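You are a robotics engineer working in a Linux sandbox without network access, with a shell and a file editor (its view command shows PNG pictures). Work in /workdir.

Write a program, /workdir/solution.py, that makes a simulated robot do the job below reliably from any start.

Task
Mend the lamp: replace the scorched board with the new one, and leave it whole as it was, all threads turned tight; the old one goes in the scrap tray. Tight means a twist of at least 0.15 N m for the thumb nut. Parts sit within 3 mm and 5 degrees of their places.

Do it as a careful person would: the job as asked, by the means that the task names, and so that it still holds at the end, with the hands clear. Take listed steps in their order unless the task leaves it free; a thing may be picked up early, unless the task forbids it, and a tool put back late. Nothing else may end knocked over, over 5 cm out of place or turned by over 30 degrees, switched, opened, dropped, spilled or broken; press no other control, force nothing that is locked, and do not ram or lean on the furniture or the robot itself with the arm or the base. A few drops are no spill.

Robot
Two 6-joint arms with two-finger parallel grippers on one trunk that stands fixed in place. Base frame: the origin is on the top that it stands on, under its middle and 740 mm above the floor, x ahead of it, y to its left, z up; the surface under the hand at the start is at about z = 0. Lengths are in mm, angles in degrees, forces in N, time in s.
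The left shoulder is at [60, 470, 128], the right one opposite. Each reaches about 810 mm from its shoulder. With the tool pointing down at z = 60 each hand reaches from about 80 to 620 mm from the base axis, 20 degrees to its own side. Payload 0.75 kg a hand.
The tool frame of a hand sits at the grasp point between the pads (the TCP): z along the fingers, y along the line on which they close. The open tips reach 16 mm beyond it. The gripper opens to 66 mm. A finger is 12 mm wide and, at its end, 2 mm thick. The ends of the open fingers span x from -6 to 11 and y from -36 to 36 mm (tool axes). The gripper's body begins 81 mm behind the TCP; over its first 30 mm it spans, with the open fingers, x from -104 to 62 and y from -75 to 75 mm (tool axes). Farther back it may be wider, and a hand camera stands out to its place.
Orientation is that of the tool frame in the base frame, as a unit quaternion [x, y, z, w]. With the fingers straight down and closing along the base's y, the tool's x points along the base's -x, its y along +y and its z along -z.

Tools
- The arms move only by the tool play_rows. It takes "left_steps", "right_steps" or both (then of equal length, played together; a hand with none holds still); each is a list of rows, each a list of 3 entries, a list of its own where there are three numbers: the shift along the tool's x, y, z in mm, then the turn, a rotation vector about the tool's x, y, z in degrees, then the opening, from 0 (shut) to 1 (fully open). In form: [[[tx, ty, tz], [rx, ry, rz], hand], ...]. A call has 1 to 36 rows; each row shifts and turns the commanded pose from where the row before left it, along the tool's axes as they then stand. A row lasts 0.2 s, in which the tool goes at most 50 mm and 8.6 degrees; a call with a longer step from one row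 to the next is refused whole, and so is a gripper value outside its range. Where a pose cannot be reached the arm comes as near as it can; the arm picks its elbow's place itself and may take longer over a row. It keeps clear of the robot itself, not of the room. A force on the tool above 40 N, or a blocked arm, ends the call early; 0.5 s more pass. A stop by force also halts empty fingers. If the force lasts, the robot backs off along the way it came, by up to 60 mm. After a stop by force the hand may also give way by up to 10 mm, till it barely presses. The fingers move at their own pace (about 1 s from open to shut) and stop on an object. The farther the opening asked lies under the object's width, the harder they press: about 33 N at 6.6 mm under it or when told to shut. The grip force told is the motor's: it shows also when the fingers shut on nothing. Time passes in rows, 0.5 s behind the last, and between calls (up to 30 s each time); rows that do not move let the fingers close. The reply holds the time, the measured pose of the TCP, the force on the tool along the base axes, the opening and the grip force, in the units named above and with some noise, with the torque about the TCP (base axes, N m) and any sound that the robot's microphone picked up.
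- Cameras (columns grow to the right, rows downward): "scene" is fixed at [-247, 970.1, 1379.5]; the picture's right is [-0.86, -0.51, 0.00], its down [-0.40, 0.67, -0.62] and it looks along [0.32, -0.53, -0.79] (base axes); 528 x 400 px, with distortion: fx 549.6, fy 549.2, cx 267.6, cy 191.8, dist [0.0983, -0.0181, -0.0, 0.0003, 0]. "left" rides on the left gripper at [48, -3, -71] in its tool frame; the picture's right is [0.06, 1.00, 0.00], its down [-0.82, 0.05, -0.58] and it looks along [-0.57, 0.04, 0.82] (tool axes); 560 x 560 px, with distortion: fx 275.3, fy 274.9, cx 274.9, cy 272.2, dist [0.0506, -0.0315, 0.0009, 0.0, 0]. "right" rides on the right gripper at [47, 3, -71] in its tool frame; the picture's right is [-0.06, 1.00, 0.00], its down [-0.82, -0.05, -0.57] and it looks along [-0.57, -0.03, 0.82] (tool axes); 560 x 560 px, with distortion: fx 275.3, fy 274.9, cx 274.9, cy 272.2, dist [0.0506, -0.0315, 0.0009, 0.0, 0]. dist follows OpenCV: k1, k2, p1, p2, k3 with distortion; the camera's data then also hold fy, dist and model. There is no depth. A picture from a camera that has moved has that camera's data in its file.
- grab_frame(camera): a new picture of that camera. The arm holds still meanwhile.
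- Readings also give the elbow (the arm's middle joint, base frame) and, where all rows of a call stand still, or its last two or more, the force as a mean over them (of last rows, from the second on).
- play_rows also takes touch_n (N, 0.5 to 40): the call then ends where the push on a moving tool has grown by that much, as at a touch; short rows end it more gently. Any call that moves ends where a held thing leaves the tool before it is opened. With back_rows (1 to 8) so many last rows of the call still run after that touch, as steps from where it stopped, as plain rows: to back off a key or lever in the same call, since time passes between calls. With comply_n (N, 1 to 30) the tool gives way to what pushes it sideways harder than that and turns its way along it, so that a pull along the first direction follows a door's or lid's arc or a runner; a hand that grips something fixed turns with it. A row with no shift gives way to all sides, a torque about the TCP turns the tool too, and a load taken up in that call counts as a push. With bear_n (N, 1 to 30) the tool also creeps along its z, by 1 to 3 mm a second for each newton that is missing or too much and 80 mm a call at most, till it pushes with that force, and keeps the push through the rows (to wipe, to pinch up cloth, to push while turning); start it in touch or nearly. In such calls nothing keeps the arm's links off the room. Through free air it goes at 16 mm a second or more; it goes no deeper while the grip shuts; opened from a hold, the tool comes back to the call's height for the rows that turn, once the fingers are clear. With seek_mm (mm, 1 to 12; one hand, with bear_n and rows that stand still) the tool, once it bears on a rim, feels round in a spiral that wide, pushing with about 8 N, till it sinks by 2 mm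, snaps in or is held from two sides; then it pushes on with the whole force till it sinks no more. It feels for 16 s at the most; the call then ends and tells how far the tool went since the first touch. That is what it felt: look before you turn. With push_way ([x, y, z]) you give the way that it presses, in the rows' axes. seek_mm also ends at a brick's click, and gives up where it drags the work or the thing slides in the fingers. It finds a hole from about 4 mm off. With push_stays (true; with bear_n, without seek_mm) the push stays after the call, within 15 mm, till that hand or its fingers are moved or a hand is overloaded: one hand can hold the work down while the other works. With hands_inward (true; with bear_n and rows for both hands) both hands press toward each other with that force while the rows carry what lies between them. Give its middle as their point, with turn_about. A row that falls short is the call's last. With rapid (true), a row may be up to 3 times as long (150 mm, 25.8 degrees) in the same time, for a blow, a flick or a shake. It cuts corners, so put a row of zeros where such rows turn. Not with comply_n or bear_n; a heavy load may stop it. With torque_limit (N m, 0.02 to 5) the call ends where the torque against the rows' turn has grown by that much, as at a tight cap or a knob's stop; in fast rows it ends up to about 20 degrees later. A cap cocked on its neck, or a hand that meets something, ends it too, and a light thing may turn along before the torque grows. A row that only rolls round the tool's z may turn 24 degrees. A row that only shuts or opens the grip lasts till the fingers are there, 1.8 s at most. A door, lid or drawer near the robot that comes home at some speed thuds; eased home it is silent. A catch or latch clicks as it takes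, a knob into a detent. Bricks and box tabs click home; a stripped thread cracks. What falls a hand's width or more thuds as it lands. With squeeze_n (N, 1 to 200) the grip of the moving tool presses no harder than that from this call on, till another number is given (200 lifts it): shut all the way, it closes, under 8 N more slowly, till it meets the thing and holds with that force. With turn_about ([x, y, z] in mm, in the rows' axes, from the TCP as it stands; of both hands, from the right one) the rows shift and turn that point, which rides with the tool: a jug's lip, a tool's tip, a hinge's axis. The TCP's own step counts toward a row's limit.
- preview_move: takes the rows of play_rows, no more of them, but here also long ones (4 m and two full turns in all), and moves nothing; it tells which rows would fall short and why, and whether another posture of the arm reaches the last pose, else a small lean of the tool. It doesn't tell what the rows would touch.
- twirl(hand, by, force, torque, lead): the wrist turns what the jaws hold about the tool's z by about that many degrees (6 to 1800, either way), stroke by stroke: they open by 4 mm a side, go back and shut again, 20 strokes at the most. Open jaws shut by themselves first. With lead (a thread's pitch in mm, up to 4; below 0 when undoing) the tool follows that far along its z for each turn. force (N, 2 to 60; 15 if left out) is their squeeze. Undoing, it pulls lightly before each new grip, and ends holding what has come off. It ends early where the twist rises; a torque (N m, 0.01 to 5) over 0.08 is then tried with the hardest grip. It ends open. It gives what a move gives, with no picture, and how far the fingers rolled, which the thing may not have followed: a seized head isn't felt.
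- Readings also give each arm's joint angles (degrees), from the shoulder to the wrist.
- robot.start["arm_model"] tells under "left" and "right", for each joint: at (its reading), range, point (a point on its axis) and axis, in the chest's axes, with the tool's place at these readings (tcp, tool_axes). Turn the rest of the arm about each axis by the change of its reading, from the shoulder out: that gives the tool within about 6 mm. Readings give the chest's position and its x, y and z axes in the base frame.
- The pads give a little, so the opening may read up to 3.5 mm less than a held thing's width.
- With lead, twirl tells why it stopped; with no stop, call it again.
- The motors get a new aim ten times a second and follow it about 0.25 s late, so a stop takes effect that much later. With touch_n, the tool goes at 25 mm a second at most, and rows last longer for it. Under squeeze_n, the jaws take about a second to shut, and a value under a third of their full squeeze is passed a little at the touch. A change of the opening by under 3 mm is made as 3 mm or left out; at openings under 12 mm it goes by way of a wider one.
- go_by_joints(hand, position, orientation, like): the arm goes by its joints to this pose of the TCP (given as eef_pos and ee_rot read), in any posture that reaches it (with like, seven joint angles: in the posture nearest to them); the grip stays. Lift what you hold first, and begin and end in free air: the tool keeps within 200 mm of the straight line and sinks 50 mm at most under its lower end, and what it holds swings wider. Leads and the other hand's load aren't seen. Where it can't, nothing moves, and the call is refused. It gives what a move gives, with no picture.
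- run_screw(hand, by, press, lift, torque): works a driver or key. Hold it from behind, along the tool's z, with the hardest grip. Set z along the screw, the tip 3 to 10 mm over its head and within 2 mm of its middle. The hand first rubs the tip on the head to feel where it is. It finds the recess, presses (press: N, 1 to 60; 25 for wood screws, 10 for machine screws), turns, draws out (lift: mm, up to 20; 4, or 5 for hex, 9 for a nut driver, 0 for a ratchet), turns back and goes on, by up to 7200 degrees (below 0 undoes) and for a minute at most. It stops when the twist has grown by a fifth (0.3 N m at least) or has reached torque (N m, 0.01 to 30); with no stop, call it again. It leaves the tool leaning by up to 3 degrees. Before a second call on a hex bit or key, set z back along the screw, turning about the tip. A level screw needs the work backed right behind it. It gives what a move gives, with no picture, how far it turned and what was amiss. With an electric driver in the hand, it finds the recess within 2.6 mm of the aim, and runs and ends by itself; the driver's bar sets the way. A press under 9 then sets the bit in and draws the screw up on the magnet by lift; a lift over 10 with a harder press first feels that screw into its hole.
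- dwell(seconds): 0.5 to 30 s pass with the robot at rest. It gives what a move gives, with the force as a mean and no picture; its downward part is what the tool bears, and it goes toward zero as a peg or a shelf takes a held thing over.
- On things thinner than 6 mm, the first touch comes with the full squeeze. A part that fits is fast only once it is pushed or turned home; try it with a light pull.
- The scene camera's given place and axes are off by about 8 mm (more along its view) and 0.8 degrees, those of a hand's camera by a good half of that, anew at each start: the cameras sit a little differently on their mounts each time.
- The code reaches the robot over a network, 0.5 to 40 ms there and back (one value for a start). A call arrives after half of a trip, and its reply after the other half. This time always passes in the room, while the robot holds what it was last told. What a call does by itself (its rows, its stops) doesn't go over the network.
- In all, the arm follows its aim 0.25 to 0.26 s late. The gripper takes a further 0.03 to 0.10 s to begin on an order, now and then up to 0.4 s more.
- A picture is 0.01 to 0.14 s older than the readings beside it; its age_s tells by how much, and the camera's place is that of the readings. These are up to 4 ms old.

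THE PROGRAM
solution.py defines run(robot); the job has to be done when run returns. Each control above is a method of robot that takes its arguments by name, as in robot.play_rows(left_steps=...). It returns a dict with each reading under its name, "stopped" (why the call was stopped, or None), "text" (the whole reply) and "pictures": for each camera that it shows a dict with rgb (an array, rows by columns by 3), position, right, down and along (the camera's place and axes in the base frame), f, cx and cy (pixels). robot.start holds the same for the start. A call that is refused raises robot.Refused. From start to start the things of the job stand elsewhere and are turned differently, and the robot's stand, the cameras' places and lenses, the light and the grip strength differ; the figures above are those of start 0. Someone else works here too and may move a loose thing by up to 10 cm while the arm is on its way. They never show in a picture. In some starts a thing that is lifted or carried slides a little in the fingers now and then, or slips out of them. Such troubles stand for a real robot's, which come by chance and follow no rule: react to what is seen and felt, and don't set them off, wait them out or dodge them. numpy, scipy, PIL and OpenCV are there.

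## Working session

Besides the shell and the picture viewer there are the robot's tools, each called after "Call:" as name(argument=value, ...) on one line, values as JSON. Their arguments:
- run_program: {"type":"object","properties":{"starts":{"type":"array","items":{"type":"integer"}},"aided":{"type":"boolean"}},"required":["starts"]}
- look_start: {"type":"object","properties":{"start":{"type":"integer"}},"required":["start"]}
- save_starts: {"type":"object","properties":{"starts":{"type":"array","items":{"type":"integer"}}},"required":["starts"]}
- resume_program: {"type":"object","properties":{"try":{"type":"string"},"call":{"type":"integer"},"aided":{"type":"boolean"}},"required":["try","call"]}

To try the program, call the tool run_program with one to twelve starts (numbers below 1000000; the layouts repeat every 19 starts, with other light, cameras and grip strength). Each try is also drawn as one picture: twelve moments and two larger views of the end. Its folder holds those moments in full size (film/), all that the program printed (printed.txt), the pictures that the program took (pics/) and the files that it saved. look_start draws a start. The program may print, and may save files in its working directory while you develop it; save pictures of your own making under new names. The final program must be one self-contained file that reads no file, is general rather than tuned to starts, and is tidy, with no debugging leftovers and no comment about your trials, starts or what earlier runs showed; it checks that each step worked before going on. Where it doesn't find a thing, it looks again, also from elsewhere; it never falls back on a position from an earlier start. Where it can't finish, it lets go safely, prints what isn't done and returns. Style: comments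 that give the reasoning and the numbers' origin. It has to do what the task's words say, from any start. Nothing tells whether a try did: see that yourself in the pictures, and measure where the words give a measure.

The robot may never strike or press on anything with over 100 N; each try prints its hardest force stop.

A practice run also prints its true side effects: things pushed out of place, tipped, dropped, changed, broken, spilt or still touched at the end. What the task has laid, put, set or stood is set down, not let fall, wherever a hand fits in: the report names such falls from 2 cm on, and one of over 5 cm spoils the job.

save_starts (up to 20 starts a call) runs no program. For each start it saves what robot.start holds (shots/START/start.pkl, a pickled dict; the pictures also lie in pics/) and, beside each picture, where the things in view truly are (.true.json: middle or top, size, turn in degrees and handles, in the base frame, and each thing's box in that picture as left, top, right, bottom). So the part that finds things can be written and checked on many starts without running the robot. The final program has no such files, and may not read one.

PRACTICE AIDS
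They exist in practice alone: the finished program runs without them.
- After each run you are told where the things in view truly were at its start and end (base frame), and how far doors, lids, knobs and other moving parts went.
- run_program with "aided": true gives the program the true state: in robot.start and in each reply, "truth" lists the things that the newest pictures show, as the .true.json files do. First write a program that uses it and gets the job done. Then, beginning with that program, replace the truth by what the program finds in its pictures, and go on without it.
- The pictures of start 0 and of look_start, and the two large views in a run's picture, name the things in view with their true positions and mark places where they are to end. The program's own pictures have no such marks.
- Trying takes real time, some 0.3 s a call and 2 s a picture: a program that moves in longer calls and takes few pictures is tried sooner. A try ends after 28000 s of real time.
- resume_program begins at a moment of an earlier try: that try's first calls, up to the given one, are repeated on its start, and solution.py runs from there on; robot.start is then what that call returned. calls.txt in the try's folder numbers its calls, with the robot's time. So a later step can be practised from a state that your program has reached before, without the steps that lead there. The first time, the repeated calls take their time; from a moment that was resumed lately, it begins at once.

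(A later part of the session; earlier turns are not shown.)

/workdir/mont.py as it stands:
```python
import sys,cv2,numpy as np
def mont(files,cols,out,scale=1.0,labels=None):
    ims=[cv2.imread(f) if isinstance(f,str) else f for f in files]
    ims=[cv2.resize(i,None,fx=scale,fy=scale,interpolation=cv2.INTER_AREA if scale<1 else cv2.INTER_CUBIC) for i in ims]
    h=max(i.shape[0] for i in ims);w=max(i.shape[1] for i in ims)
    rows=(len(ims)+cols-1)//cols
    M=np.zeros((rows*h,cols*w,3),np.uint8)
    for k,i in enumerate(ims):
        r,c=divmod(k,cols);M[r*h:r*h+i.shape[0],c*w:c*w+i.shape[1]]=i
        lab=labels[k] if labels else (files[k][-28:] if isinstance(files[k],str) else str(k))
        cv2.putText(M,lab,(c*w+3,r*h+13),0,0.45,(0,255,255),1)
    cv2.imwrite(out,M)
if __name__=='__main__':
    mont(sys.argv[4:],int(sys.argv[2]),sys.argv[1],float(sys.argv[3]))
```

```bash
cd /workdir && cat src/c_parts.py src/d_arm.py
```

```text
# ---------------------------------------------------------------- the parts
# Each part's frame lies in the middle of its underside, x along its length. The sizes (mm) were
# measured in hand camera pictures. A box is its centre and its half sizes.

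STUD_X, STUD_TOP, PIN_X, PIN_TOP, CASE_TOP = 103.0, 65.0, 56.0, 42.0, 32.0
CASE_BOX = ((0, 0, 16), (125, 40, 16))
BOARD_BOX = ((0, 0, 6), (70, 15, 6))
REFLECTOR_BOX = ((0, 0, 9), (115, 26, 9))
REFLECTOR_BARS = ([((0, y, 9), (115, 3.5, 9)) for y in (-22.5, 22.5)]
                  + [((x, 0, 9), (20.5, 26, 9)) for x in (-94.5, 94.5)])
FLANGE_BOX = ((0, 0, 2.5), (115, 26, 2.5))
DOME_BOX = ((0, 0, 9), (68, 25, 6))
NUT_BOX = ((0, 0, 8), (11, 11, 8))
TRAY_BOX = ((0, 0, 14), (100, 60, 14))
TRAY_FLOOR = 4.0


def oblong(half_x, half_y, z, sense, pitch=3.0):
    """The four edges of a level oblong."""
    return np.vstack([line((side * half_x, -half_y, z), (side * half_x, half_y, z), (side, 0, 0), sense, pitch / 2)
                      for side in (-1, 1)]
                     + [line((-half_x, side * half_y, z), (half_x, side * half_y, z), (0, side, 0), sense, pitch)
                        for side in (-1, 1)])


def placed(edges, pose):
    rotation = pose[:3, :3].T
    return np.hstack([apply(pose, edges[:, :3]), edges[:, 3:6] @ rotation, edges[:, 6:9] @ rotation, edges[:, 9:]])


def unhidden(edges, eye, covers, margin=1.5, beyond=False):
    """Those edges that none of the covers, each a pose and its boxes, hides."""
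    for pose, boxes in covers:
        for box in boxes:
            edges = edges[~crosses(apply(inv(pose), eye), apply(inv(pose), edges[:, :3]), box, margin, beyond)]
    return edges


def nut_edges(eye):
    return np.vstack([ring((0, 0, 16), 10.9, ANY, 32), ring((0, 0, 16), 3.27, ANY, 12)])


def board_edges(eye):
    """The coloured middle, the pale ends, their holes and the eight outer LEDs, which no board has burnt."""
    ends, led = oblong(70, 14.8, 12, ANY), oblong(2.5, 2.5, 13.3, (0.6, 0.4, 0), 4.0)
    return np.vstack([oblong(50, 14.8, 12, ANY), ends[abs(ends[:, 0]) > 52]]
                     + [ring((x, 0, 12), 3.25, DARK, 10) for x in (-PIN_X, PIN_X)]
                     + [placed(led, shift(x, y)) for x in (-42, -28, 28, 42) for y in (-7, 7)])


def reflector_edges(eye):
    """The white top face; its sides and the window's walls are always darker."""
    return np.vstack([oblong(115, 26, 18, BRIGHT, 5.0), oblong(74, 19, 18, DARK, 5.0)])


def lens_edges(eye):
    """Flange and dome against their surroundings, and the upright strokes of ON AIR, which tell its ends apart."""
    flange = unhidden(outline(FLANGE_BOX, eye, RED), eye, [(np.eye(4), [DOME_BOX])], 0.0, True)
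    dome = outline(DOME_BOX, eye, RED, 2.0)
    dome = unhidden(dome[dome[:, 2] > 8], eye, [(np.eye(4), [FLANGE_BOX])], 0.3, True)
    strokes = [line((x, -10, 15), (x, 10, 15), (side, 0, 0), PALE, 2.0)
               for x, side in ((-29.0, -1), (-9.9, 1), (25.7, -1), (30.4, 1), (34.7, -1))]
    return np.vstack([flange, dome, ring((-43.75, 0, 15), 11.5, PALE)] + strokes)


def case_edges(eye):
    edges = outline(CASE_BOX, eye, DARK, 3.0, 5.0)
    return np.vstack([edges[edges[:, 2] > 10], oblong(80, 20, CASE_TOP, BRIGHT, 5.0)])


def tray_edges(eye):
    """The rim where it stands against the table, without its round corners."""
    rim = oblong(100, 60, 28, YELLOW, 6.0)
    return rim[((abs(rim[:, 0]) < 86) | (abs(rim[:, 1]) < 46)) & (((eye - rim[:, :3]) * rim[:, 6:9]).sum(1) < 10)]


class Part:
    """A loose thing: its shape, and what it rests on or is held by (None: the table).

    It is searched for as an oblong patch of some colour; period is the turn after which it is the same."""

    def __init__(self, name, boxes, edges, period, colour=is_other, patch=None):
        self.name, self.boxes, self.edges, self.period, self.colour = name, boxes, edges, period, colour
        self.size = np.max([np.abs(centre) + half for centre, half in boxes], 0) * [2, 2, 1]
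        self.patch = patch or self.size[:2]
        self.on, self.local = None, None

    @property
    def pose(self):
        return self.local if self.on is None else self.on.pose @ self.local

    def put(self, pose, on=None):
        self.on, self.local = on, pose if on is None else inv(on.pose) @ pose


# A fingertip's corners in the tool's frame, and how its two visible long edges run back from
# them, per mm of z: fitted to hand camera pictures at several openings.
TIP_Z, TIP_NEAR, TIP_FAR, TIP_THICK = 16.0, 8.3, -1.55, 2.0
OUTER_RUN, INNER_RUN = np.array([0.199, 0.437, -1]), np.array([-0.366, 0.102, -1])


def finger_lines(width):
    """For the +y finger: near corner, far corner, and points far up its outer and inner edges."""
    near, far = np.array([TIP_NEAR, width / 2 - 0.13, TIP_Z]), np.array([TIP_FAR, width / 2 - 0.13, TIP_Z])
    back = near + [0, TIP_THICK, 0]
    return near, far, back + np.outer(np.linspace(0, 45, 16), OUTER_RUN), far + np.outer(np.linspace(0, 75, 26), INNER_RUN)


def finger_edges(width):
    near, far, outer, inner = finger_lines(width)
    one = np.vstack([line(near - [1, 0, 0], far + [1, 0, 0], (0, -1, 0.3), DARK, 0.8),
                     line(outer[1], outer[10], (1, 0, 0), DARK, 1.5),
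                     line(inner[1], inner[15], (0, -1, 0), DARK, 2.0)])
    return np.vstack([one, one * np.r_[[1, -1, 1] * 3, 1, 1, 1]])


def finger_mask(picture, mount, width):
    """The part of a hand camera's picture that the fingers may hide, with 4 pixels to spare."""
    mask = np.zeros(picture.rgb.shape[:2], np.uint8)
    near, _, outer, inner = finger_lines(width)
    for side in (-1, 1):
        tip, out, inside = (picture.pixel(apply(inv(mount), p * [1, side, 1])) for p in (near, outer, inner))
        wing = picture.centre[0] + side * picture.size[0]
        corners = [[wing, out[-1, 1]], [wing, 2 * picture.size[1]], [inside[-1, 0], 2 * picture.size[1]]]
        cv2.fillPoly(mask, [np.round(np.vstack([tip, out, corners, inside[::-1]])).astype(np.int32)], 1)
    return cv2.dilate(mask, np.ones((9, 9), np.uint8))


# ---------------------------------------------------------------- the arms

OPEN = 66.0
TRAVEL_Z = 112.0  # of the TCP: a carried part then passes some 20 mm over the nuts on the lamp
# With the fingers down at TRAVEL_Z the arm is stretched at 577 mm from its shoulder. It sets the tool
# finely up to 550 mm, and from 200 mm on a long part in the hand swings clear of the arm's own foot.
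NEAR, FAR, FARTHEST = 200.0, 550.0, 565.0
REAL_JOINTS = [0, 1, 3, 4, 5, 6]  # the third of the seven angles is always 0
JOINT_SETS = [np.array(chosen) for chosen in itertools.product((False, True), repeat=6)][1:]


class Arm:
    """One arm. Poses given to it are true poses; it keeps track of how they differ from its readings."""

    def __init__(self, robot, side):
        self.robot, self.side = robot, side
        model = robot.start["arm_model"][side]
        chest = np.array([0, 0, robot.start["chest position"][2]])
        self.zero = np.array(model["at"])[REAL_JOINTS]
        self.pivots = np.array(model["point"])[REAL_JOINTS] + chest
        self.axes = unit(np.array(model["axis"])[REAL_JOINTS])
        self.range = np.array(model["range"])[REAL_JOINTS]
        self.tool = frame(Rotation.from_matrix(np.array(model["tool_axes"]).T).as_matrix(), model["tcp"] + chest)
        self.shoulder = self.pivots[1]
        self.offsets = np.zeros(6)  # true joint angles less those read
        self.trim = np.zeros(6)  # what the commands have lately lacked
        self.read(robot.start)
        self.command = self.joints.copy()  # what the motors were last told
        self.aim = self.joints.copy()  # where that was meant to bring the joints
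        self.opening = 1.0
        self.mount = inv(self.forward(self.joints)) @ Picture(robot.start["pictures"][side]).pose
        self.mount_firmness = None
        self.calibrated = False

    def forward(self, joints, with_slopes=False):
        pose, pivots, axes = np.eye(4), [], []
        for pivot, axis, angle in zip(self.pivots, self.axes, np.radians(joints - self.zero)):
            pivots.append(apply(pose, pivot))
            axes.append(pose[:3, :3] @ axis)
            rotation = turn(axis * angle)
            pose = pose @ frame(rotation, pivot - rotation @ pivot)
        pose = pose @ self.tool
        if not with_slopes:
            return pose
        return pose, np.vstack([np.cross(axes, pose[:3, 3] - pivots).T, np.transpose(axes)]) * np.pi / 180

    def inverse(self, pose, joints):
        """Joint angles for a pose, starting from joints; a degree counts like 3.5 mm, as at the wrist."""
        weights = np.array([1, 1, 1, 200, 200, 200.0])
        for _ in range(60):
            now, slopes = self.forward(joints, True)
            slopes = slopes * weights[:, None]
            step = np.linalg.solve(slopes.T @ slopes + 0.003 * np.eye(6), slopes.T @ (weights * gap(pose, now)))
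            joints = joints + step * min(1.0, 15 / max(abs(step).max(), 1e-9))
            if abs(step).max() < 3e-3:
                break
        return joints

    def read(self, reply):
        """Take in a reply. Joints, place and turn are each rounded; weighed by that, together they tell more."""
        self.reply = reply
        told = frame(Rotation.from_quat(reply[self.side + "_ee_rot"]).as_matrix(), reply[self.side + "_eef_pos"])
        joints = np.array(reply[self.side + "_joint angles"], float)[REAL_JOINTS]
        pose, slopes = self.forward(joints, True)
        weights = 1 / np.r_[[0.1] * 3, [np.radians(0.05)] * 3]
        slopes = slopes * weights[:, None]
        self.joints = joints + np.linalg.solve(slopes.T @ slopes + np.eye(6) / 0.035 ** 2,
                                               slopes.T @ (weights * gap(told, pose)))
        self.width = reply[self.side + "_grip_width"]

    @property
    def pose(self):
        return self.forward(self.joints + self.offsets)

    @property
    def aimed(self):
        return self.forward(self.aim + self.offsets)

    def out(self, pose):
        """How far pose lies from the shoulder, seen from above."""
        return float(np.hypot(*(pose[:2, 3] - self.shoulder[:2])))

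    def post(self, out, bearing, z, pitch=0.0):
        """A pose at a bearing from straight ahead toward the robot's middle, the camera looking outward."""
        inward = -np.sign(self.shoulder[1])
        return flat(*self.shoulder[:2], inward * bearing) @ shift(out, 0, z) @ DOWN @ spin("y", -pitch)

    def solve(self, pose):
        """The readings at which the tool is truly at pose, with the elbow up and the wrist unflipped."""
        out = pose[:2, 3] - self.shoulder[:2]
        waist = np.degrees(np.arctan2(out[1], out[0])) * self.axes[0, 2]
        seed = np.array([waist, 5.0, 90.0, 0.0, 85.0, 0.0])
        seed[5] = np.degrees(rotvec(self.forward(seed)[:3, :3].T @ pose[:3, :3]) @ (self.tool[:3, :3].T @ self.axes[5]))
        joints = self.inverse(pose, seed) - self.offsets
        joints[5] = wrap(joints[5])
        return joints

    def handiest(self, poses, roll=0.0):
        """Which of these poses of the tool has the wrist's roll nearest to roll."""
        return int(np.argmin([abs(self.solve(raised(pose, 70))[5] - roll) for pose in poses]))

    def order(self, joints, ways=0.0):
        """The command that holds the joints at these angles or, with ways of +-1, just moves them there.

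        Shoulder and elbow sag, and each joint only follows once the command leads it by its friction.
        Both were measured by stepping the joints up and down at reaches of 280 to 530 mm."""
        out = self.out(self.forward(joints))
        sag = np.array([0, (out - 95) / 335, 0.45, 0, 0, 0])
        friction = np.array([0.13, out / 590, 0.43, 0.1, 0.2, 0.14])
        return joints - sag + self.trim + ways * friction

    def anchor(self):
        """Rows build on the commanded pose, which no reading tells; naming a pose outright makes it known."""
        self.trim, self.aim = np.zeros(6), self.joints.copy()
        command = self.order(self.joints)
        pose = self.forward(command)
        try:
            self.read(self.robot.go_by_joints(hand=self.side, position=pose[:3, 3].tolist(),
                                              orientation=Rotation.from_matrix(pose[:3, :3]).as_quat().tolist(),
                                              like=np.insert(command, 2, 0).tolist()))
            self.command = command
        except self.robot.Refused:
            pass  # the command as reckoned so far has to do

    def play(self, commands, **options):
        """Send commands for the joints, one to a row. False if a limit among the options ended the call."""
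        rows, waiting = [], list(commands)
        while waiting:
            step = untwist(inv(self.forward(self.command)) @ self.forward(waiting[0]))
            slide, swing = step[:3], np.degrees(step[3:])
            only_rolls = np.array_equal(waiting[0][:5], self.command[:5])
            if np.linalg.norm(slide) > 48 or np.linalg.norm(swing) > (23.5 if only_rolls else 8.4):
                waiting.insert(0, (self.command + waiting[0]) / 2)
                continue
            rows.append([slide.tolist(), swing.tolist(), float(self.opening)])
            self.command = waiting.pop(0)
        for first in range(0, len(rows), 36):
            self.read(self.robot.play_rows(**{self.side + "_steps": rows[first:first + 36]}, **options))
            if self.reply["stopped"]:
                self.command, self.aim = self.joints.copy(), self.joints.copy()
                if not options:
                    raise Mishap(self.reply["stopped"])
                return False
        return True

    def follow(self, path, rest=0, **options):
        """Lead the joints along a list of angles, then rest for some rows."""
        ways = np.clip(np.diff([self.aim] + list(path), axis=0) / 0.02, -1, 1)
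        commands = [self.order(joints, way) for joints, way in zip(path, ways)]
        self.aim = path[-1].copy()
        return self.play(commands + commands[-1:] * rest, **options)

    def move(self, pose, stride=30.0, rest=0, **options):
        """Go to pose in a straight line, easing in and out, at up to stride mm (a quarter of that in degrees) a row."""
        start, end = self.aim, self.solve(pose)
        ends = [self.forward(joints) for joints in (start, end)]
        length = max(np.linalg.norm(gap(*ends)[:3]), 4.0 * abs(end - start).max(), 4.0 * np.degrees(np.linalg.norm(gap(*ends)[3:])))
        count = int(np.ceil(length / stride)) + 1
        speed = np.minimum(1.0, np.minimum(np.arange(count) + 1.0, count - np.arange(count)) / 2)
        nearest = min(NEAR, self.out(ends[0]), self.out(ends[1]))
        path = []
        for share in np.cumsum(speed) / speed.sum():
            joints = start + share * (end - start)
            place = ends[0][:3, 3] + share * (ends[1][:3, 3] - ends[0][:3, 3])
            out = place[:2] - self.shoulder[:2]
            place[:2] += unit(out) * max(0.0, nearest - np.linalg.norm(out))  # round the arm's own foot
            path.append(self.inverse(frame(self.forward(joints)[:3, :3], place), joints))
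        return self.follow(path, rest, **options)

    def roll(self, to, rest=0, step=23.0, **options):
        """Turn the last joint alone to a reading."""
        path = np.tile(self.aim, (max(1, int(np.ceil(abs(to - self.aim[5]) / step))), 1))
        path[:, 5] = np.linspace(self.aim[5], to, len(path) + 1)[1:]
        commands = np.tile(self.order(self.aim), (len(path), 1))
        commands[:, 5] = path[:, 5]
        self.aim = path[-1]
        return self.play(list(commands) + [commands[-1]] * rest, **options)

    def rise(self):
        if self.aimed[2, 3] < TRAVEL_Z - 3:
            self.move(raised(self.aimed, TRAVEL_Z), 12)

    def travel(self, pose):
        """Go straight up, across above everything on the table, and straight down to pose."""
        self.rise()
        self.move(raised(pose, TRAVEL_Z), rest=1)
        self.anchor()
        if pose[2, 3] < TRAVEL_Z:
            self.move(pose, 12, 1)

    def withdraw(self):
        self.rise()
        self.move(self.post(220, 0, 220), rest=1)

    def grip(self, width, rest=1, **options):
        self.opening = float(np.clip(width / OPEN, 0, 1))
        return self.follow([self.aim], rest, **options)

    def settle(self, pose, within=0.5, height=1.5, lever=100.0, tries=10):
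        """Bring the tool to pose by the readings: within so many mm across and in height.

        A turn about the vertical counts by how it moves a point at lever. A joint that is moved lands
        with a scatter of 0.08 degrees, so each try moves only those joints that promise the least miss."""
        weights = np.array([1, 1, within / height, 60, 60, lever])
        for attempt in range(tries + 1):
            now, slopes = self.forward(self.joints + self.offsets, True)
            miss, slopes = weights * gap(pose, now), slopes * weights[:, None]
            if np.linalg.norm(miss) < within or attempt == tries:
                break
            plans = []
            for chosen in JOINT_SETS:
                step = np.zeros(6)
                step[chosen] = np.linalg.lstsq(slopes[:, chosen], miss, rcond=None)[0]
                plans.append((np.sum((miss - slopes @ step) ** 2) + np.sum((0.08 * slopes[:, chosen]) ** 2), step))
            step = min(plans, key=lambda plan: plan[0])[1]
            shares = np.linspace(0, 1, 2 + int(np.linalg.norm(miss / weights) / 3))[1:]
            self.aim = self.joints + step
            commands = [self.order(self.joints + share * step, np.sign(step)) for share in shares]
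            self.play(commands + commands[-1:])
            self.trim += 0.5 * np.clip(self.aim - self.joints, -0.4, 0.4)
        self.aim = self.joints.copy()

    def look(self):
        picture = Picture(self.robot.grab_frame(camera=self.side)["pictures"][self.side])
        picture.joints, picture.width, picture.hand = self.joints.copy(), self.width, self.pose
        picture.pose = picture.hand @ self.mount
        picture.hidden = finger_mask(picture, self.mount, self.width)
        return picture

    def find_mount(self):
        """Find where the camera sits on the hand, from the dark fingers at two openings against the table."""
        for bearing in (25, 0, 50):
            self.move(self.post(240, bearing, 250, -25))
            pictures = []
            for width in (24.0, OPEN):
                self.grip(width, 2)
                pictures.append(self.look())
                pictures[-1].hidden[:] = 0
            sights = [(p, self.mount, lambda eye, w=p.width: finger_edges(w)) for p in pictures]
            fits = [fit_pose(sights, np.eye(4), (15, 15, 15, 0.5, 0.5, 0.5), (24, 16, 10, 6, 3, 2, 2),
                             shift(*(self.mount[:3, 2] * depth))) for depth in (-12, 0, 12)]
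            best = max(fits, key=lambda fit: fit.count)
            if best.share > GOOD:
                self.mount, self.mount_firmness = inv(best.pose) @ self.mount, best.firmness
                return
        raise Mishap("the %s camera does not show the fingers" % self.side)

    def calibrate(self, views):
        """Find the joints' offsets and refine the camera's mount, from pictures of one thing that lies level.

        views: (picture, the thing's fit in it). Returns the thing's pose, or None if the views disagree."""
        radians = np.r_[1, 1, 1, [np.pi / 180] * 3]
        fingers = np.linalg.cholesky(self.mount_firmness + np.diag((np.r_[0.1, 0.1, 0.1, 2, 2, 2] / radians) ** 2)).T
        seen = [(picture.joints, inv(picture.pose) @ fit.pose, np.linalg.cholesky(fit.firmness + 1e-6 * np.eye(6)).T)
                for picture, fit in views]
        guess = levelled(views[-1][1].pose, 0)

        def misses(x):
            # The offsets expected, in degrees: the readings are off mostly in the three light wrist joints.
            rows = [x[:6] / [1.0, 0.5, 0.7, 3, 2, 3], fingers @ (x[6:12] * radians)]
            for joints, in_camera, firm in seen:
                camera = self.forward(joints + x[:6]) @ twist(x[6:12] * radians) @ self.mount
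                rows.append(0.7 * firm @ untwist(inv(camera @ in_camera) @ guess @ flat(*x[12:])))
            return np.concatenate(rows)

        result = least_squares(misses, np.r_[self.offsets, np.zeros(9)], loss="soft_l1", f_scale=2.0)
        print("cal", self.side, len(views), result.x.round(2), round(result.cost, 1))  #DBG
        if result.cost > 40 * len(views):
            return None
        self.offsets, self.mount = result.x[:6], twist(result.x[6:12] * radians) @ self.mount
        self.calibrated = True
        return guess @ flat(*result.x[12:])
```

```bash
cd /workdir && cat src/e_table.py; sed -n 1,260p src/f_job.py
```

```text
# ---------------------------------------------------------------- the table

class Table:
    """A map of the table before the left arm: where it is bare, and where something tall may stand."""

    STEP, MIDDLE, HALF = 5.0, shift(350, 200), (450, 650)

    def __init__(self, pictures, parts):
        self.bare = False
        for picture in pictures:
            rgb, known, self.points = from_above(picture, self.MIDDLE, self.HALF, self.STEP)
            sight = self.points - picture.pose[:3, 3]
            steep = np.linalg.norm(sight[..., :2], axis=-1) < 1.7 * abs(sight[..., 2])
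            self.bare = self.bare | (known & steep & is_table(rgb))
        # Table lies under the parts too, and in the strips that they hide.
        for part in parts:
            self.bare |= self.under(part.pose, part.size, 30)
        # What is not bare and wider than the tray with its shadow (or has not been seen) counts as tall.
        # So do the robot's trunk and the feet of its arms.
        tall = cv2.morphologyEx((~self.bare).astype(np.uint8), cv2.MORPH_OPEN, np.ones((35, 35), np.uint8)) > 0
        for y, radius in ((0, 70), (470, 80), (-470, 80)):
            tall |= np.linalg.norm(self.points[..., :2] - (60 * (y != 0), y), axis=-1) < radius
        self.bare &= ~tall
        self.headroom = self.distance(~tall)

    def under(self, pose, size, margin=0.0):
        return (abs(apply(inv(pose), self.points)[..., :2]) < np.array(size[:2]) / 2 + margin).all(-1)

    def distance(self, free):
        return cv2.distanceTransform(np.pad(free, 1).astype(np.uint8), cv2.DIST_L2, 5)[1:-1, 1:-1] * self.STEP

    def room(self, parts):
        """How far each point lies from anything but bare table, with these parts on it."""
        free = self.bare.copy()
        for part in parts:
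            free &= ~self.under(part.pose, part.size, 2)
        return self.distance(free)

    def at(self, field, points):
        cell = np.round((points[..., :2] - self.points[0, 0, :2]) / self.STEP).astype(int)
        return field[np.clip(cell[..., 1], 0, field.shape[0] - 1), np.clip(cell[..., 0], 0, field.shape[1] - 1)]

    def place_for(self, part, others, arms, near):
        """A bare place for the part that these arms reach: roomy, close to near, and little turned."""
        room, points = self.room(others), self.points[::2, ::2].reshape(-1, 3)
        for arm in arms:
            out = np.linalg.norm(points[:, :2] - arm.shoulder[:2], axis=1)
            points = points[(out > NEAR + 30) & (out < FAR - 5)]
        # The hand is 130 mm in radius, but only from 100 mm up, and a stand-up card leans away from its foot.
        way = part.pose[:3, 3] + np.linspace(0, 1, 20)[:, None, None] * (points - part.pose[:3, 3])
        headroom = self.at(self.headroom, way)
        points = points[(headroom[-1] > 85) & (headroom.min(0) > np.minimum(100, headroom[[0, -1]].min(0) - 10))]
        best = (-np.inf, None)
        for angle in range(-90, 90, 15) if len(points) else ():
            turned = flat(0, 0, yaw_of(part.pose) + angle)
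            spine = np.outer(np.linspace(-0.5, 0.5, 13) * (part.size[0] - part.size[1] / 2), turned[:3, 0])
            margin = self.at(room, points[:, None] + spine).min(1) - part.size[1] / 2
            merit = np.minimum(margin, 55) - 0.05 * np.linalg.norm(points[:, :2] - near[:2, 3], axis=1) - 0.05 * abs(angle)
            merit[margin < 24] = -np.inf  # the open fingers stand 20 mm out at the height of the lamp
            if merit.max() > best[0]:
                best = (merit.max(), shift(*points[np.argmax(merit)]) @ turned)
        if best[1] is None:
            raise Mishap("no bare place for the " + part.name)
        return best[1]

    def lets_slide(self, room, start, end):
        """Whether the case can slide from start to end and keep 10 mm from everything."""
        motion = untwist(inv(start) @ end)
        rim = oblong(125, 40, 0, ANY, 15.0)[:, :3]
        return all(self.at(room, apply(start @ twist(share * motion), rim)).min() > 10 for share in np.linspace(0.1, 1, 10))


# ---------------------------------------------------------------- the job

GRIP_Z = 19.0  # of the TCP over a part's underside: the fingertips then end 3 mm above what it lies on
NUT_HOME, NUT_LOOSE = 55.0, 61.0  # a nut's underside when tight, and on the stud's unthreaded end
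STROKE = 160.0  # the wrist rolls 175 degrees either way; on the left arm a rising angle undoes a nut

# How far a part may lie off its expected pose: mm along and degrees about its own axes.
LEVEL, ON_THREAD, ASKEW = (4, 4, 0.3, 0.1, 0.1, 3), (4, 4, 3, 0.1, 0.1, 0.1), (10, 10, 10, 4, 4, 4)
IN_FINGERS = (4, 1, 3, 1, 5, 1)  # the pads leave it free to slide and to turn between them
WIDE = (16, 10, 6, 3, 2, 2)

# Hand poses (see Arm.post) from which the camera covers the arm's part of the table, over all that stands there.
SURVEY = ((370, 45, 340, 20), (370, 70, 340, 20), (200, 85, 320, 0),
          (200, 40, 320, 0), (200, -10, 320, 0), (370, 5, 340, 20))


class Job:
    def __init__(self, robot):
        self.left, self.right = Arm(robot, "left"), Arm(robot, "right")
        self.case = Part("lamp case", [CASE_BOX], case_edges, 360)
        self.old = Part("scorched board", [BOARD_BOX], board_edges, 180)
        self.new = Part("new board", [BOARD_BOX], board_edges, 180, is_green, (100, 30))
        self.reflector = Part("reflector", REFLECTOR_BARS, reflector_edges, 180)
        self.lens = Part("lens", [FLANGE_BOX, DOME_BOX], lens_edges, 360, is_red)
        self.nuts = [Part(name, [NUT_BOX], nut_edges, 15) for name in ("first nut", "second nut")]
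        self.tray = Part("scrap tray", [TRAY_BOX], tray_edges, 180, is_yellow)
        self.parts = [self.case, self.old, self.new, self.reflector, self.lens, self.tray] + self.nuts
        self.seats = {self.old: shift(z=CASE_TOP), self.reflector: shift(z=CASE_TOP), self.lens: shift(z=50),
                      self.nuts[0]: shift(-STUD_X, 0, NUT_HOME), self.nuts[1]: shift(STUD_X, 0, NUT_HOME)}
        for part, seat in self.seats.items():
            part.on, part.local = self.case, seat
        self.seats[self.new] = self.seats[self.old]
        self.table = None
        self.slides = []  # how the lamp was brought within reach

    # ------------------------------------------------------------ seeing

    def known(self):
        return [part for part in self.parts if part.local is not None and (part.on is not self.case or self.case.local is not None)]

    def lying(self, but=None):
        return [part for part in self.known() if part.on is None and part is not but]

    def fit(self, picture, part, guess, sigma, reaches=(10, 6, 3, 2, 2), alone=False):
        """Fit a part with (unless alone) all that sits on it, leaving out the edges that other parts hide."""
        poses = {other: inv(guess) @ other.pose for other in self.known()}
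        poses.update({other: other.local for other in self.parts if other.on is part})
        poses[part] = np.eye(4)

        def edges(eye):
            rows = []
            for one, at in poses.items():
                if one is part or (one.on is part and not alone):
                    covers = [(inv(at) @ pose, other.boxes) for other, pose in poses.items()
                              if other is not one and (guess @ pose)[2, 3] > (guess @ at)[2, 3] - 1]
                    own_eye = apply(inv(at), eye)
                    rows.append(placed(unhidden(one.edges(own_eye), own_eye, covers), at))
            return np.vstack(rows)

        return fit_pose([(picture, picture.pose, edges)], guess, sigma, reaches)

    def see(self, picture, part):
        """Bring a resting part's pose up to date. False if the picture does not show it near there."""
        threaded = part in self.nuts and part.on is self.case
        fit = self.fit(picture, part, part.pose, ON_THREAD if threaded else LEVEL)
        if fit.share < GOOD:
            return False
        if part is self.case:  # what sits on it has 0.75 mm of play, so its own edges have the last word
            fit = self.fit(picture, part, fit.pose, (0.5, 0.5, 0.1, 0.1, 0.1, 0.2), (2, 2), alone=True)
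        part.put(levelled(fit.pose, (fit.pose if threaded else part.pose)[2, 3]), part.on)
        return True

    def spot(self, picture, part, around, span, sigma=LEVEL):
        """Search a picture for a part on the table within span of around: first by colour, then by its edges."""
        mark = self.lens if part is self.case and self.lens.on is part else part
        top = mark.size[2] - 4 + (mark.local[2, 3] if mark is not part else 0)
        step = float(np.clip(mark.patch[1] / 10, 2, 4))
        guess, score = find_slab(picture, mark.colour, mark.patch, shift(*around[:2, 3], top), span,
                                 range(0, min(180, part.period), 5), step)
        if score < 0.3:
            return Fit(around)
        # Only the lens tells its ends apart. The colour leaves a part's place uncertain lengthwise when an end is hidden.
        guess = flat(*guess[:2, 3], yaw_of(around) + wrap(yaw_of(guess) - yaw_of(around), 180))
        fits = [self.fit(picture, part, guess @ flat(along * mark.size[0], 0, angle), sigma, WIDE)
                for angle in ((0, 180) if mark is self.lens else (0,)) for along in (0, -0.06, 0.06)]
        return max(fits, key=lambda fit: fit.count * fit.share)

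    def view(self, arm, place, height, angle, lean=0.0):
        """A picture of place from height, turned by angle from the arm's outward direction."""
        out = place[:2, 3] - arm.shoulder[:2]
        lean += np.clip((arm.out(place) - 380) / 9, 0, 28)  # leaning back brings a far place within reach
        pose = (flat(*place[:2, 3], np.degrees(np.arctan2(out[1], out[0])), 40) @ spin("y", -lean) @ spin("z", angle)
                @ shift(30 - 0.27 * height, 0, height - 40) @ DOWN)  # 15 degrees ahead of the camera is clear of the fingers
        arm.rise()
        arm.move(pose, rest=1)
        return arm.look()

    def sweep(self, arm):
        """Pictures of the arm's part of the table, one after the other."""
        arm.rise()
        for post in SURVEY:
            arm.move(arm.post(*post), rest=1)
            yield arm.look()

    def spot_anywhere(self, pictures, part, sigma=LEVEL):
        fits = [self.spot(picture, part, picture.hand, 400, sigma) for picture in pictures]
        return max(fits, key=lambda fit: fit.count * (fit.share > GOOD))

    def search(self, arm, part):
        """Find a part that is not where it was: from above its last place, from two sides, then everywhere."""
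        for angle in (0, 70, -70) if part.local is not None else ():
            fit = self.spot(self.view(arm, part.pose, 270, angle), part, part.pose, 160)
            if fit.share > GOOD:
                break
        else:
            fit = self.spot_anywhere(list(self.sweep(arm)), part)
        if fit.share < GOOD:
            raise Mishap("the %s is not to be seen" % part.name)
        part.put(levelled(fit.pose, 0))

    def find(self, arm, part, hover):
        """Bring the hand to hover(), a pose that depends on the part's, with the part in sight."""
        for _ in range(4):
            before = part.pose
            arm.travel(hover())
            if not self.see(arm.look(), part):
                self.search(arm, self.case if part.on is self.case else part)
            elif apart(before, part.pose) < 8:
                return
        raise Mishap("the %s is not where it should be" % part.name)

    def calibrate(self, arm, part):
        """Look at a part from five sides, and learn from that where the hand truly is. Returns the pictures."""
        pictures, views = [], []
        for along, height, angle, lean in ((0, 230, 0, 0), (-40, 180, 80, 0), (40, 190, -80, 0),
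                                           (40, 170, 35, 8), (-40, 160, -35, -5)):
            pictures.append(self.view(arm, part.pose @ shift(along), height, angle, lean))
            fit = self.spot(pictures[-1], part, part.pose, 130, ASKEW)
            if fit.share > GOOD:
                views.append((pictures[-1], fit))
                part.put(levelled(fit.pose, 0))
        pose = arm.calibrate(views) if len(views) >= 4 else None
        if pose is None:
            raise Mishap("the views of the %s do not agree" % part.name)
        part.put(pose)
        return pictures

    def get_ready(self, arm, part):
        """Find a part with an arm that is not yet calibrated, and calibrate the arm on it."""
        if arm.mount_firmness is None:
            arm.find_mount()
        pictures = list(self.sweep(arm))
        fit = self.spot_anywhere(pictures, part, ASKEW)
        if fit.share < GOOD:
            raise Mishap("the %s is not to be seen" % part.name)
        part.put(levelled(fit.pose, 0))
        pictures += self.calibrate(arm, part)
        for picture in pictures:
            picture.hand = arm.forward(picture.joints + arm.offsets)
            picture.pose = picture.hand @ arm.mount
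        return pictures

    def survey(self):
        for arm in (self.right, self.left):
            arm.anchor()
            arm.withdraw()
        pictures = self.get_ready(self.left, self.case)
        for part in (self.new, self.tray):
            fit = self.spot_anywhere(pictures[:len(SURVEY)], part)
            if fit.share > GOOD:
                part.put(levelled(fit.pose, 0))
        if self.new.local is None:
            self.search(self.left, self.new)
        self.table = Table(pictures, [self.case, self.new])

    def hand_over(self, arm):
        """Make way for an arm; the right one learns its offsets at the tray, which stands on its side."""
        (self.left if arm is self.right else self.right).withdraw()
        if not arm.calibrated:
            self.get_ready(arm, self.tray)

    # ------------------------------------------------------------ gripping and setting down

    def shut_on(self, arm, name, width):
        """The pads give by up to 3.5 mm."""
        arm.grip(0)
        if not width - 4 < arm.width < width + 1.5:
            arm.grip(width + 16)
            raise Mishap("the fingers missed the " + name)

    def check_load(self, arm, part):
        """See how the part sits in the fingers now, for it may have slid. Returns the picture."""
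        picture = arm.look()
        if arm.width < part.size[1] - 5:
            raise Mishap("the %s has left the fingers" % part.name)
        for reaches in ((6, 3, 2, 2), (24,) + WIDE):
            fit = self.fit(picture, part, part.pose, IN_FINGERS, reaches)
            if fit.share > GOOD:
                part.put(fit.pose, arm)
                return picture
        raise Mishap("the %s is not to be seen in the fingers" % part.name)

    def approach(self, arm, part, roll=0.0):
        """Bring the open fingers round a part's middle. Returns the hand's pose in the part's frame."""
        grips = [spin("z", angle) @ shift(z=GRIP_Z) @ DOWN for angle in range(0, 360, min(part.period, 180))]
        grip = grips[arm.handiest([part.pose @ grip for grip in grips], roll)]
        arm.rise()
        arm.grip(part.size[1] + 18, 0)
        self.find(arm, part, lambda: shift(z=50) @ part.pose @ grip)
        arm.move(part.pose @ grip, 10, 1)
        if not self.see(arm.look(), part):
            raise Mishap("the %s is not between the fingers" % part.name)
        return grip

    def hold(self, arm, part):
        """Pick the part up, unless it is in the hand already."""
        if part.on is arm:
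            return
        grip = self.approach(arm, part)
        arm.settle(part.pose @ grip, 0.7, 1.0, part.size[0] / 2, 4)
        self.shut_on(arm, part.name, part.size[1])
        was_on, start = part.on, arm.pose
        part.put(part.pose, arm)
        if was_on is self.case:  # slowly, and only if the light case stays behind
            arm.move(shift(z=12) @ start, 3, 1)
            picture = arm.look()
            stayed, came = (self.fit(picture, self.case, shift(z=z) @ self.case.pose, (2, 2, 1, 1, 2, 1), (4, 2, 2), True)
                            for z in (0, arm.pose[2, 3] - start[2, 3]))
            if came.share > GOOD and came.count > 1.5 * stayed.count:
                arm.move(start, 3, 1)
                arm.grip(part.size[1] + 18)
                part.put(part.pose, self.case)
                raise Mishap("the %s does not come off" % part.name)
        arm.move(shift(z=40) @ start, 6, 1)
        self.check_load(arm, part)

    def lower(self, arm, part, place, heights, stride):
        """Lower the held part to these heights over place, and see at each that nothing holds either end up."""
        for height in heights:
            arm.move(shift(z=height) @ place @ inv(part.local), stride, 1)
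            self.check_load(arm, part)
            ends = apply(part.pose, np.outer([-0.4, 0.4], [part.size[0], 0, 0]))
            print("lower", part.name, height, ends[:, 2] - place[2, 3], gap(shift(z=max(height, 0)) @ place, part.pose) * D)  #DBG
            if ends[:, 2].max() - place[2, 3] > max(height, 0) + 2.6:
                return False
        return True

    def let_go(self, arm, part, on=None):
        pose = part.pose
        arm.grip(part.size[1] + 16)
        part.put(pose, on)
        arm.move(shift(z=45) @ arm.aimed, 8, 1)

    def set_down(self, arm, part, place, on=None):
        """Set the held part down on a level place, pressing on by 1.5 mm so that it is sure to rest."""
        places = [place @ spin("z", angle) for angle in range(0, 360, min(part.period, 180))]
        place = places[arm.handiest([place @ inv(part.local) for place in places])]
        arm.travel(shift(z=30) @ place @ inv(part.local))
```

```bash
cd /workdir && sed -n 261,520p src/f_job.py
```

```text
        self.check_load(arm, part)
        if not self.lower(arm, part, place, (6, -1.5), 4):
            self.table.bare &= ~self.table.under(place, part.size, 20)
            raise Mishap("something lies under the " + part.name)
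        self.let_go(arm, part)
        part.put(place, on)
        self.see(arm.look(), part)

    def lay_aside(self, part):
        """Take a part off the lamp and lay it on the left arm's own side, where it is in nobody's way."""
        self.hold(self.left, part)
        self.set_down(self.left, part, self.table.place_for(part, self.lying(), [self.left], self.left.post(340, 20, 0)))

    def seat(self, part, seat, tips):
        """Put a part over the pins or studs that end at the height tips, down to seat in the case's frame."""
        arm, case = self.left, self.case
        self.hold(arm, part)
        seats = [seat @ spin("z", angle) for angle in range(0, 360, part.period)]
        seat = seats[arm.handiest([case.pose @ seat @ inv(part.local) for seat in seats])]
        depth = tips - seat[2, 3]

        def over(height):
            return case.pose @ seat @ shift(z=height) @ inv(part.local)

        # The part hides what is under it, so the case is sighted from beside: past a nut, or along a long part.
        if part in self.nuts:
            asides = [(14, 0, 31)]
        else:
            asides = [(-77, y, TRAVEL_Z - GRIP_Z - seat[2, 3]) for y in (-75, 75)]
        asides = [over(0) @ DOWN @ shift(*aside) @ DOWN for aside in asides]
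        aside = inv(case.pose) @ min(asides, key=arm.out)
        self.find(arm, case, lambda: case.pose @ aside)
        self.check_load(arm, part)
        arm.travel(over(depth + 4))
        self.see(self.check_load(arm, part), case)
        arm.settle(over(depth + 3), 0.45, 1.0, 0.45 * part.size[0])
        if not self.lower(arm, part, case.pose @ seat, [depth - 6] * (depth > 8) + [-1.5], 2):
            raise Mishap("the %s does not go on" % part.name)
        self.let_go(arm, part, case)
        part.local = seat
        picture = arm.look()
        if not (self.see(picture, case) and self.see(picture, part) and apart(part.local, seat) < 2.5):
            raise Mishap("the %s does not sit in its place" % part.name)

    # ------------------------------------------------------------ the nuts

    def regrip(self, nut, roll, ahead=0.0):
        """Open, roll the wrist back, and shut on the nut again where the camera now shows it.

        The pads' middle lies 2 mm off the wrist's axis; gripped there (ahead), the nut bears a harder twist."""
        arm = self.left
        arm.grip(34)
        arm.roll(roll)
        nut.put(flat(*nut.pose[:2, 3], yaw_of(arm.pose) + 180, nut.pose[2, 3]), self.case)
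        if not self.see(arm.look(), nut):
            raise Mishap("the %s is not between the fingers" % nut.name)
        arm.settle(nut.pose @ shift(ahead, 0, GRIP_Z) @ DOWN, 0.9, 1.5, 5, 3)
        self.shut_on(arm, nut.name, 22)
        print("regrip", round(nut.pose[2, 3], 1), arm.width, gap(nut.pose @ shift(0, 0, GRIP_Z) @ DOWN, arm.pose)[:3])  #DBG

    def take_off(self, nut):
        """The thread holds for 6 to 7 turns of 1 mm; eight strokes after the first jerk make 7.2."""
        arm = self.left
        if nut.on is self.case:
            self.bring_within_reach()
            self.approach(arm, nut)
            self.regrip(nut, 0, 2.0)
            arm.roll(40, step=7)
            for stroke in range(14):
                self.regrip(nut, -STROKE)
                if stroke >= 8 and nut.pose[2, 3] > NUT_LOOSE - 2:
                    break
                arm.roll(STROKE)
            else:
                raise Mishap("the %s does not rise" % nut.name)
            arm.grip(34)
        self.lay_aside(nut)

    def is_tight(self, nut):
        """Turn on in small steps and read the twist that the nut bears.

        Once home it stiffens by about 0.017 N m a degree, and the wrist's friction adds up to 0.07 N m to the
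        reading. So 0.26 read is well over the 0.15 asked; so is 0.18 three times running, when the pads slip."""
        arm = self.left
        self.regrip(nut, arm.joints[5] if arm.joints[5] > -100 else 0, 2.0)
        twists = []
        for _ in range(12):
            arm.roll(arm.aim[5] - 3, rest=4)
            twists.append(arm.reply["left_wrist_torque"][2])
            if twists[-1] >= 0.26 or min(twists[-3:] + [0] * (len(twists) < 3)) >= 0.18:
                break
        print("twists", twists, arm.width)  #DBG
        return twists[-1] >= 0.18

    def put_on(self, nut):
        arm, seat = self.left, self.seats[nut]
        if nut.on is not self.case:
            self.seat(nut, raised(seat, NUT_LOOSE), STUD_TOP)
        self.approach(arm, nut)
        for stroke in range(16):
            self.regrip(nut, STROKE)
            height = nut.pose[2, 3] - NUT_HOME
            if height > 4.5:  # a light push lets the thread catch
                arm.move(shift(z=-1.5) @ arm.aimed)
            # A stop comes 0.25 s late, so the last turn, the sixth or seventh, goes slowly.
            if not arm.roll(-STROKE, step=23 if stroke < 6 and height > 1.2 else 7, torque_limit=0.15):
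                arm.grip(34)
                arm.anchor()
                if self.is_tight(nut):
                    break
        else:
            raise Mishap("the %s does not get tight" % nut.name)
        arm.grip(34)
        arm.rise()
        if nut.pose[2, 3] > NUT_HOME + 2:
            raise Mishap("the %s binds before it is home" % nut.name)
        nut.local = seat

    # ------------------------------------------------------------ the lamp as a whole

    def stud_reach(self, pose):
        return [self.left.out(pose @ shift(x)) for x in (-STUD_X, STUD_X)]

    def slide(self, arm, along, motion):
        """Take the closed lamp by lens and reflector, along mm from its middle, and slide it over the table."""
        self.hand_over(arm)
        grips = [shift(along, 0, 55) @ spin("z", angle) @ DOWN for angle in (0, 180)]
        grip = grips[arm.handiest([self.case.pose @ grip for grip in grips])]
        arm.grip(OPEN, 0)
        self.find(arm, self.case, lambda: shift(z=55) @ self.case.pose @ grip)
        arm.move(self.case.pose @ grip, 10, 1)
        self.shut_on(arm, "lamp", 52)
        try:
            arm.move(self.case.pose @ motion @ grip, 8, 2)
        finally:
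            self.case.put(levelled(arm.pose @ inv(grip), 0))
            arm.grip(OPEN)
        arm.rise()
        self.hand_over(self.left)

    def bring_within_reach(self):
        """Slide the lamp, by as little as will do, to where the left hand works well at both studs."""
        lamp = self.case.pose
        if NEAR < min(self.stud_reach(lamp)) and max(self.stud_reach(lamp)) < FAR:
            return
        places = [shift(x, y) @ lamp @ spin("z", angle) for x in range(-200, 201, 10) for y in range(-200, 201, 10)
                  for angle in range(-30, 31, 10)]
        places = [p for p in places if NEAR + 20 < min(self.stud_reach(p)) and max(self.stud_reach(p)) < FAR - 15]
        places.sort(key=lambda p: apart(p, lamp) + 1.5 * abs(wrap(yaw_of(p) - yaw_of(lamp))))
        room = self.table.room(self.lying(self.case))
        for arm, place, along in itertools.product((self.left, self.right), places, (0, -45, 45)):
            if (all(NEAR < arm.out(p @ shift(along)) < FARTHEST for p in (lamp, place))
                    and self.table.lets_slide(room, lamp, place)):
                print("slide", arm.side, along, untwist(lamp) * D, untwist(place) * D)  #DBG
                self.slide(arm, along, inv(lamp) @ place)
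                self.slides.append((arm, along, inv(lamp) @ place))
                self.calibrate(self.left, self.case)
                return self.bring_within_reach() if len(self.slides) < 4 else None
        raise Mishap("the lamp cannot be brought within reach")

    def slide_back(self):
        while self.slides:
            arm, along, motion = self.slides[-1]
            self.slide(arm, along, inv(motion))
            self.slides.pop()

    def scrap(self):
        """Lay the old board in the tray: by the left hand if that reaches it, else by way of the table."""
        arm, old, tray = self.left, self.old, self.tray
        if tray.local is None or self.right.calibrated or arm.out(tray.pose) > FAR - 10:
            if old.on is not self.right and (old.on is not None or self.right.out(old.pose) > FARTHEST):
                self.hand_over(arm)
                self.hold(arm, old)
                self.set_down(arm, old, self.table.place_for(old, self.lying(), [arm, self.right], shift(250)))
            arm = self.right
        if old.on is not arm:
            self.hand_over(arm)
        self.hold(arm, old)
        places = [spin("z", angle) @ shift(z=TRAY_FLOOR) for angle in (0, 180)]
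        place = places[arm.handiest([tray.pose @ place @ inv(old.local) for place in places])]
        self.find(arm, tray, lambda: shift(z=130) @ tray.pose @ place @ inv(old.local))
        self.set_down(arm, old, tray.pose @ place, tray)
        self.hand_over(self.left)

    def finish(self):
        self.left.grip(OPEN)
        if not self.see(self.view(self.left, self.case.pose, 200, 0), self.case):
            self.search(self.left, self.case)
        self.left.withdraw()

    # ------------------------------------------------------------ the order of work

    def steps(self):
        first, second = self.nuts
        return [("find the lamp and the new board", self.survey),
                ("take off the first nut", lambda: self.take_off(first)),
                ("take off the second nut", lambda: self.take_off(second)),
                ("take off the lens", lambda: self.lay_aside(self.lens)),
                ("take off the reflector", lambda: self.lay_aside(self.reflector)),
                ("lay the scorched board in the scrap tray", self.scrap),
                ("fit the new board", lambda: self.seat(self.new, self.seats[self.new], PIN_TOP)),
                ("put back the reflector", lambda: self.seat(self.reflector, self.seats[self.reflector], STUD_TOP)),
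                ("put back the lens", lambda: self.seat(self.lens, self.seats[self.lens], STUD_TOP)),
                ("turn the first nut tight", lambda: self.put_on(first)),
                ("turn the second nut tight", lambda: self.put_on(second)),
                ("slide the lamp back to its place", self.slide_back),
                ("look the lamp over", self.finish)]

    def recover(self):
        """After a mishap: note what has left the fingers, and lift the hands clear."""
        for arm in (self.left, self.right):
            load = [part for part in self.parts if part.on is arm]
            if load and arm.width < load[0].size[1] - 5:
                load.pop().put(levelled(arm.pose, 0))
            try:
                if not load:
                    arm.grip(max(arm.width + 12, 34))
                arm.rise()
            except Mishap:
                pass  # the next try begins by rising too
            arm.anchor()

    def give_up(self):
        for arm in (self.left, self.right):
            for part in [part for part in self.parts if part.on is arm]:
                self.set_down(arm, part, self.table.place_for(part, self.lying(), [arm], arm.pose))
            arm.withdraw()


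def run(robot):
    job = Job(robot)
    steps = job.steps()
    mishaps = 0
    while steps and mishaps < 6:
        name, step = steps[0]
        try:
            step()
            steps, mishaps = steps[1:], 0
        except (Mishap, robot.Refused) as mishap:
            print("Could not %s: %s." % (name, mishap))
            mishaps += 1
            job.recover()
    if steps:
        job.give_up()
        print("Not done: " + "; ".join(name for name, _ in steps) + ".")
    else:
        print("The lamp is mended.")
```

```bash
cd /workdir && ls runs/018_start0 | head -60; ls runs/018_start0/pics | wc -l; head -60 runs/018_start0/log.txt; python3 mont.py v/a.png 2 0.6 runs/018_start0/o161.jpg runs/018_start0/o165.jpg runs/018_start0/o129.jpg runs/018_start0/map.png
```

```text
calls.txt
ck_0.pkl
ck_1.pkl
ck_2.pkl
ck_3.pkl
ck_4.pkl
ck_5.pkl
film
film.png
log.txt
looks.pkl
map.png
o081.jpg
o129.jpg
o161.jpg
o165.jpg
o169.jpg
o173.jpg
o177.jpg
o181.jpg
o185.jpg
o189.jpg
o193.jpg
o197.jpg
o201.jpg
o205.jpg
o209.jpg
o213.jpg
o217.jpg
o221.jpg
o225.jpg
o229.jpg
o233.jpg
o237.jpg
o241.jpg
o245.jpg
o249.jpg
o253.jpg
pics
printed.txt
solution.py
282
STEP 0 find the lamp and the new board call 0 t 0
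CHECKPOINT 0 call 0 t 0
    spot 6 c21 lamp case 0.93 336 [365.54 114.62  -1.95] -121.1 1.7 0.60s
    spot 12 c21 lamp case 0.92 296 [368.78 108.4    3.43] -121.2 1.4 0.60s
    spot 18 c21 lamp case 0.97 277 [359.53 111.84  -3.94] -121.6 1.7 0.59s
    spot 24 c23 lamp case 0.89 269 [362.46 111.23  -1.23] -121.6 1.8 0.47s
    spot 30 c25 lamp case 0.99 245 [361.71 110.88  -1.39] -122.0 1.4 0.47s
    spot 36 c27 lamp case 0.31 199 [367.6  116.76  -0.32] -122.0 0.9 0.47s
    spot 42 c29 lamp case 0.94 241 [362.96 108.25   0.33] -122.1 1.7 0.46s
    spot 48 c31 lamp case 0.99 293 [361.05 110.57  -1.7 ] -122.0 1.4 0.49s
cal left 4 [ 0.   -0.32  0.39  1.14 -0.51  1.52  0.03  0.02 -0.05  0.15  0.08  0.07  7.07  0.31  1.65] 7.3
    spot 51 c31 new board 0.99 242 [203.65 323.81  -0.16] 113.4 0.0 0.49s
    spot 54 c31 new board 0.99 250 [205.35 324.12  -0.18] 113.3 0.0 0.52s
    spot 57 c31 new board 0.91 172 [206.43 326.38  -0.09] 113.5 0.0 0.49s
    spot 63 c31 scrap tray 0.97 59 [ 313.98 -215.06   -0.  ] 71.0 0.0 0.27s
[('lamp case', array([ 357.57,  104.41, -120.36])), ('new board', array([205.35, 324.12, 113.29])), ('scrap tray', array([ 313.98, -215.06,   70.99]))]
STEP 1 take off the first nut call 31 t 50
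CHECKPOINT 1 call 31 t 49.8
    fit 64 c35 first nut  0.92 43 [ 0.    0.2  -0.41  0.    0.    0.  ] 0.01s
    fit 65 c37 first nut  0.89 42 [ 0.15 -0.24  0.17  0.   -0.   -0.  ] 0.01s
    fit 66 c40 first nut  0.91 42 [-0.15  0.02  0.16  0.   -0.   -0.  ] 0.01s
regrip 54.9 20.5 [-0.97  0.87 -0.03]
    fit 67 c45 first nut  0.84 39 [ 0.76  0.1  -0.27 -0.    0.    0.  ] 0.01s
regrip 54.6 19.1 [ 0.03 -0.01 -0.52]
    fit 68 c53 first nut  0.83 40 [-0.02 -0.05  0.84 -0.    0.   -0.  ] 0.01s
regrip 55.5 19.1 [-0.78  0.03 -0.79]
    fit 69 c58 first nut  0.83 39 [ 0.07  0.1   0.8  -0.    0.   -0.  ] 0.01s
regrip 56.3 19.5 [ 0.2  -0.28  0.21]
    fit 70 c64 first nut  0.77 38 [ 0.04 -0.15  0.81 -0.    0.   -0.  ] 0.01s
regrip 57.1 19.1 [-0.76  0.08 -0.16]
    fit 71 c70 first nut  0.86 41 [-0.03  0.16  0.92 -0.    0.   -0.  ] 0.01s
regrip 58.0 19.5 [ 0.29 -0.26 -0.67]
    fit 72 c77 first nut  0.83 41 [ 0.84 -0.47  0.77 -0.    0.   -0.  ] 0.01s
regrip 58.8 19.1 [0.13 0.04 0.39]
    fit 73 c84 first nut  0.77 38 [ 0.01  0.03  0.92 -0.    0.   -0.  ] 0.01s
regrip 59.7 19.1 [-0.78  0.05  0.32]
    fit 74 c89 first nut  0.78 39 [ 0.05  0.23  0.71 -0.    0.   -0.  ] 0.01s
regrip 60.4 19.8 [ 0.29  0.07 -0.83]
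    fit 75 c96 first nut  0.86 40 [ 0.32 -0.2  -0.11 -0.    0.    0.  ] 0.01s
regrip 60.3 19.8 [-0.38  0.01 -0.55]
    fit 76 c105 first nut  0.96 44 [-1.84 -0.18  0.25  0.    0.    0.  ] 0.01s
    fit 77 c107 first nut  0.9 42 [ 0.11 -0.15  0.26  0.   -0.   -0.  ] 0.01s
    fit 78 c114 lamp case alone 0.8 13 [ 0.07 -0.42 -0.    0.07 -0.    0.09] 0.01s
    fit 79 c114 lamp case alone 0.23 3 [-0.01 -0.31  0.   -0.05  0.01  0.16] 0.01s
    fit 80 c116 first nut  0.75 26 [ 0.44  0.44  0.07 -0.03 -0.69 -0.  ] 0.01s
    fit 81 c120 first nut  0.68 24 [ 0.07 -0.02  0.14  0.06  0.21 -0.  ] 0.01s
    fit 82 c122 first nut  0.84 28 [-0.11  0.04 -0.09  0.04  0.22  0.  ] 0.01s
lower first nut 6 [6.78 6.67] [-0.67 -0.46 -0.73  0.13  0.36 -0.18]
    fit 83 c124 first nut  0.88 29 [-0.12  0.03 -0.11  0.04  0.18  0.  ] 0.01s
lower first nut -1.5 [-0.44 -0.52] [-0.31 -0.32  0.48  0.02  0.24 -0.19]
    fit 84 c127 first nut  0.96 44 [-0.37 -0.46 -0.07 -0.   -0.    0.  ] 0.01s
STEP 2 take off the second nut call 127 t 185
CHECKPOINT 2 call 127 t 184.7
    fit 85 c132 second nut  0.96 44 [ 0.32 -1.01  0.18  0.   -0.   -0.  ] 0.01s
    fit 86 c134 second nut  0.96 44 [ 0.23  0.09  0.05  0.   -0.    0.  ] 0.01s
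    fit 87 c137 second nut  0.96 44 [-0.13 -0.05  0.01  0.   -0.   -0.  ] 0.01s
regrip 55.3 19.8 [-0.71  1.09 -0.76]
    fit 88 c143 second nut  0.87 40 [ 0.72  0.02  0.01 -0.    0.    0.  ] 0.01s
regrip 55.3 20.5 [ 0.07 -0.1   0.76]
    fit 89 c151 second nut  0.81 38 [ 0.85  0.02  0.68 -0.    0.   -0.  ] 0.01s
```

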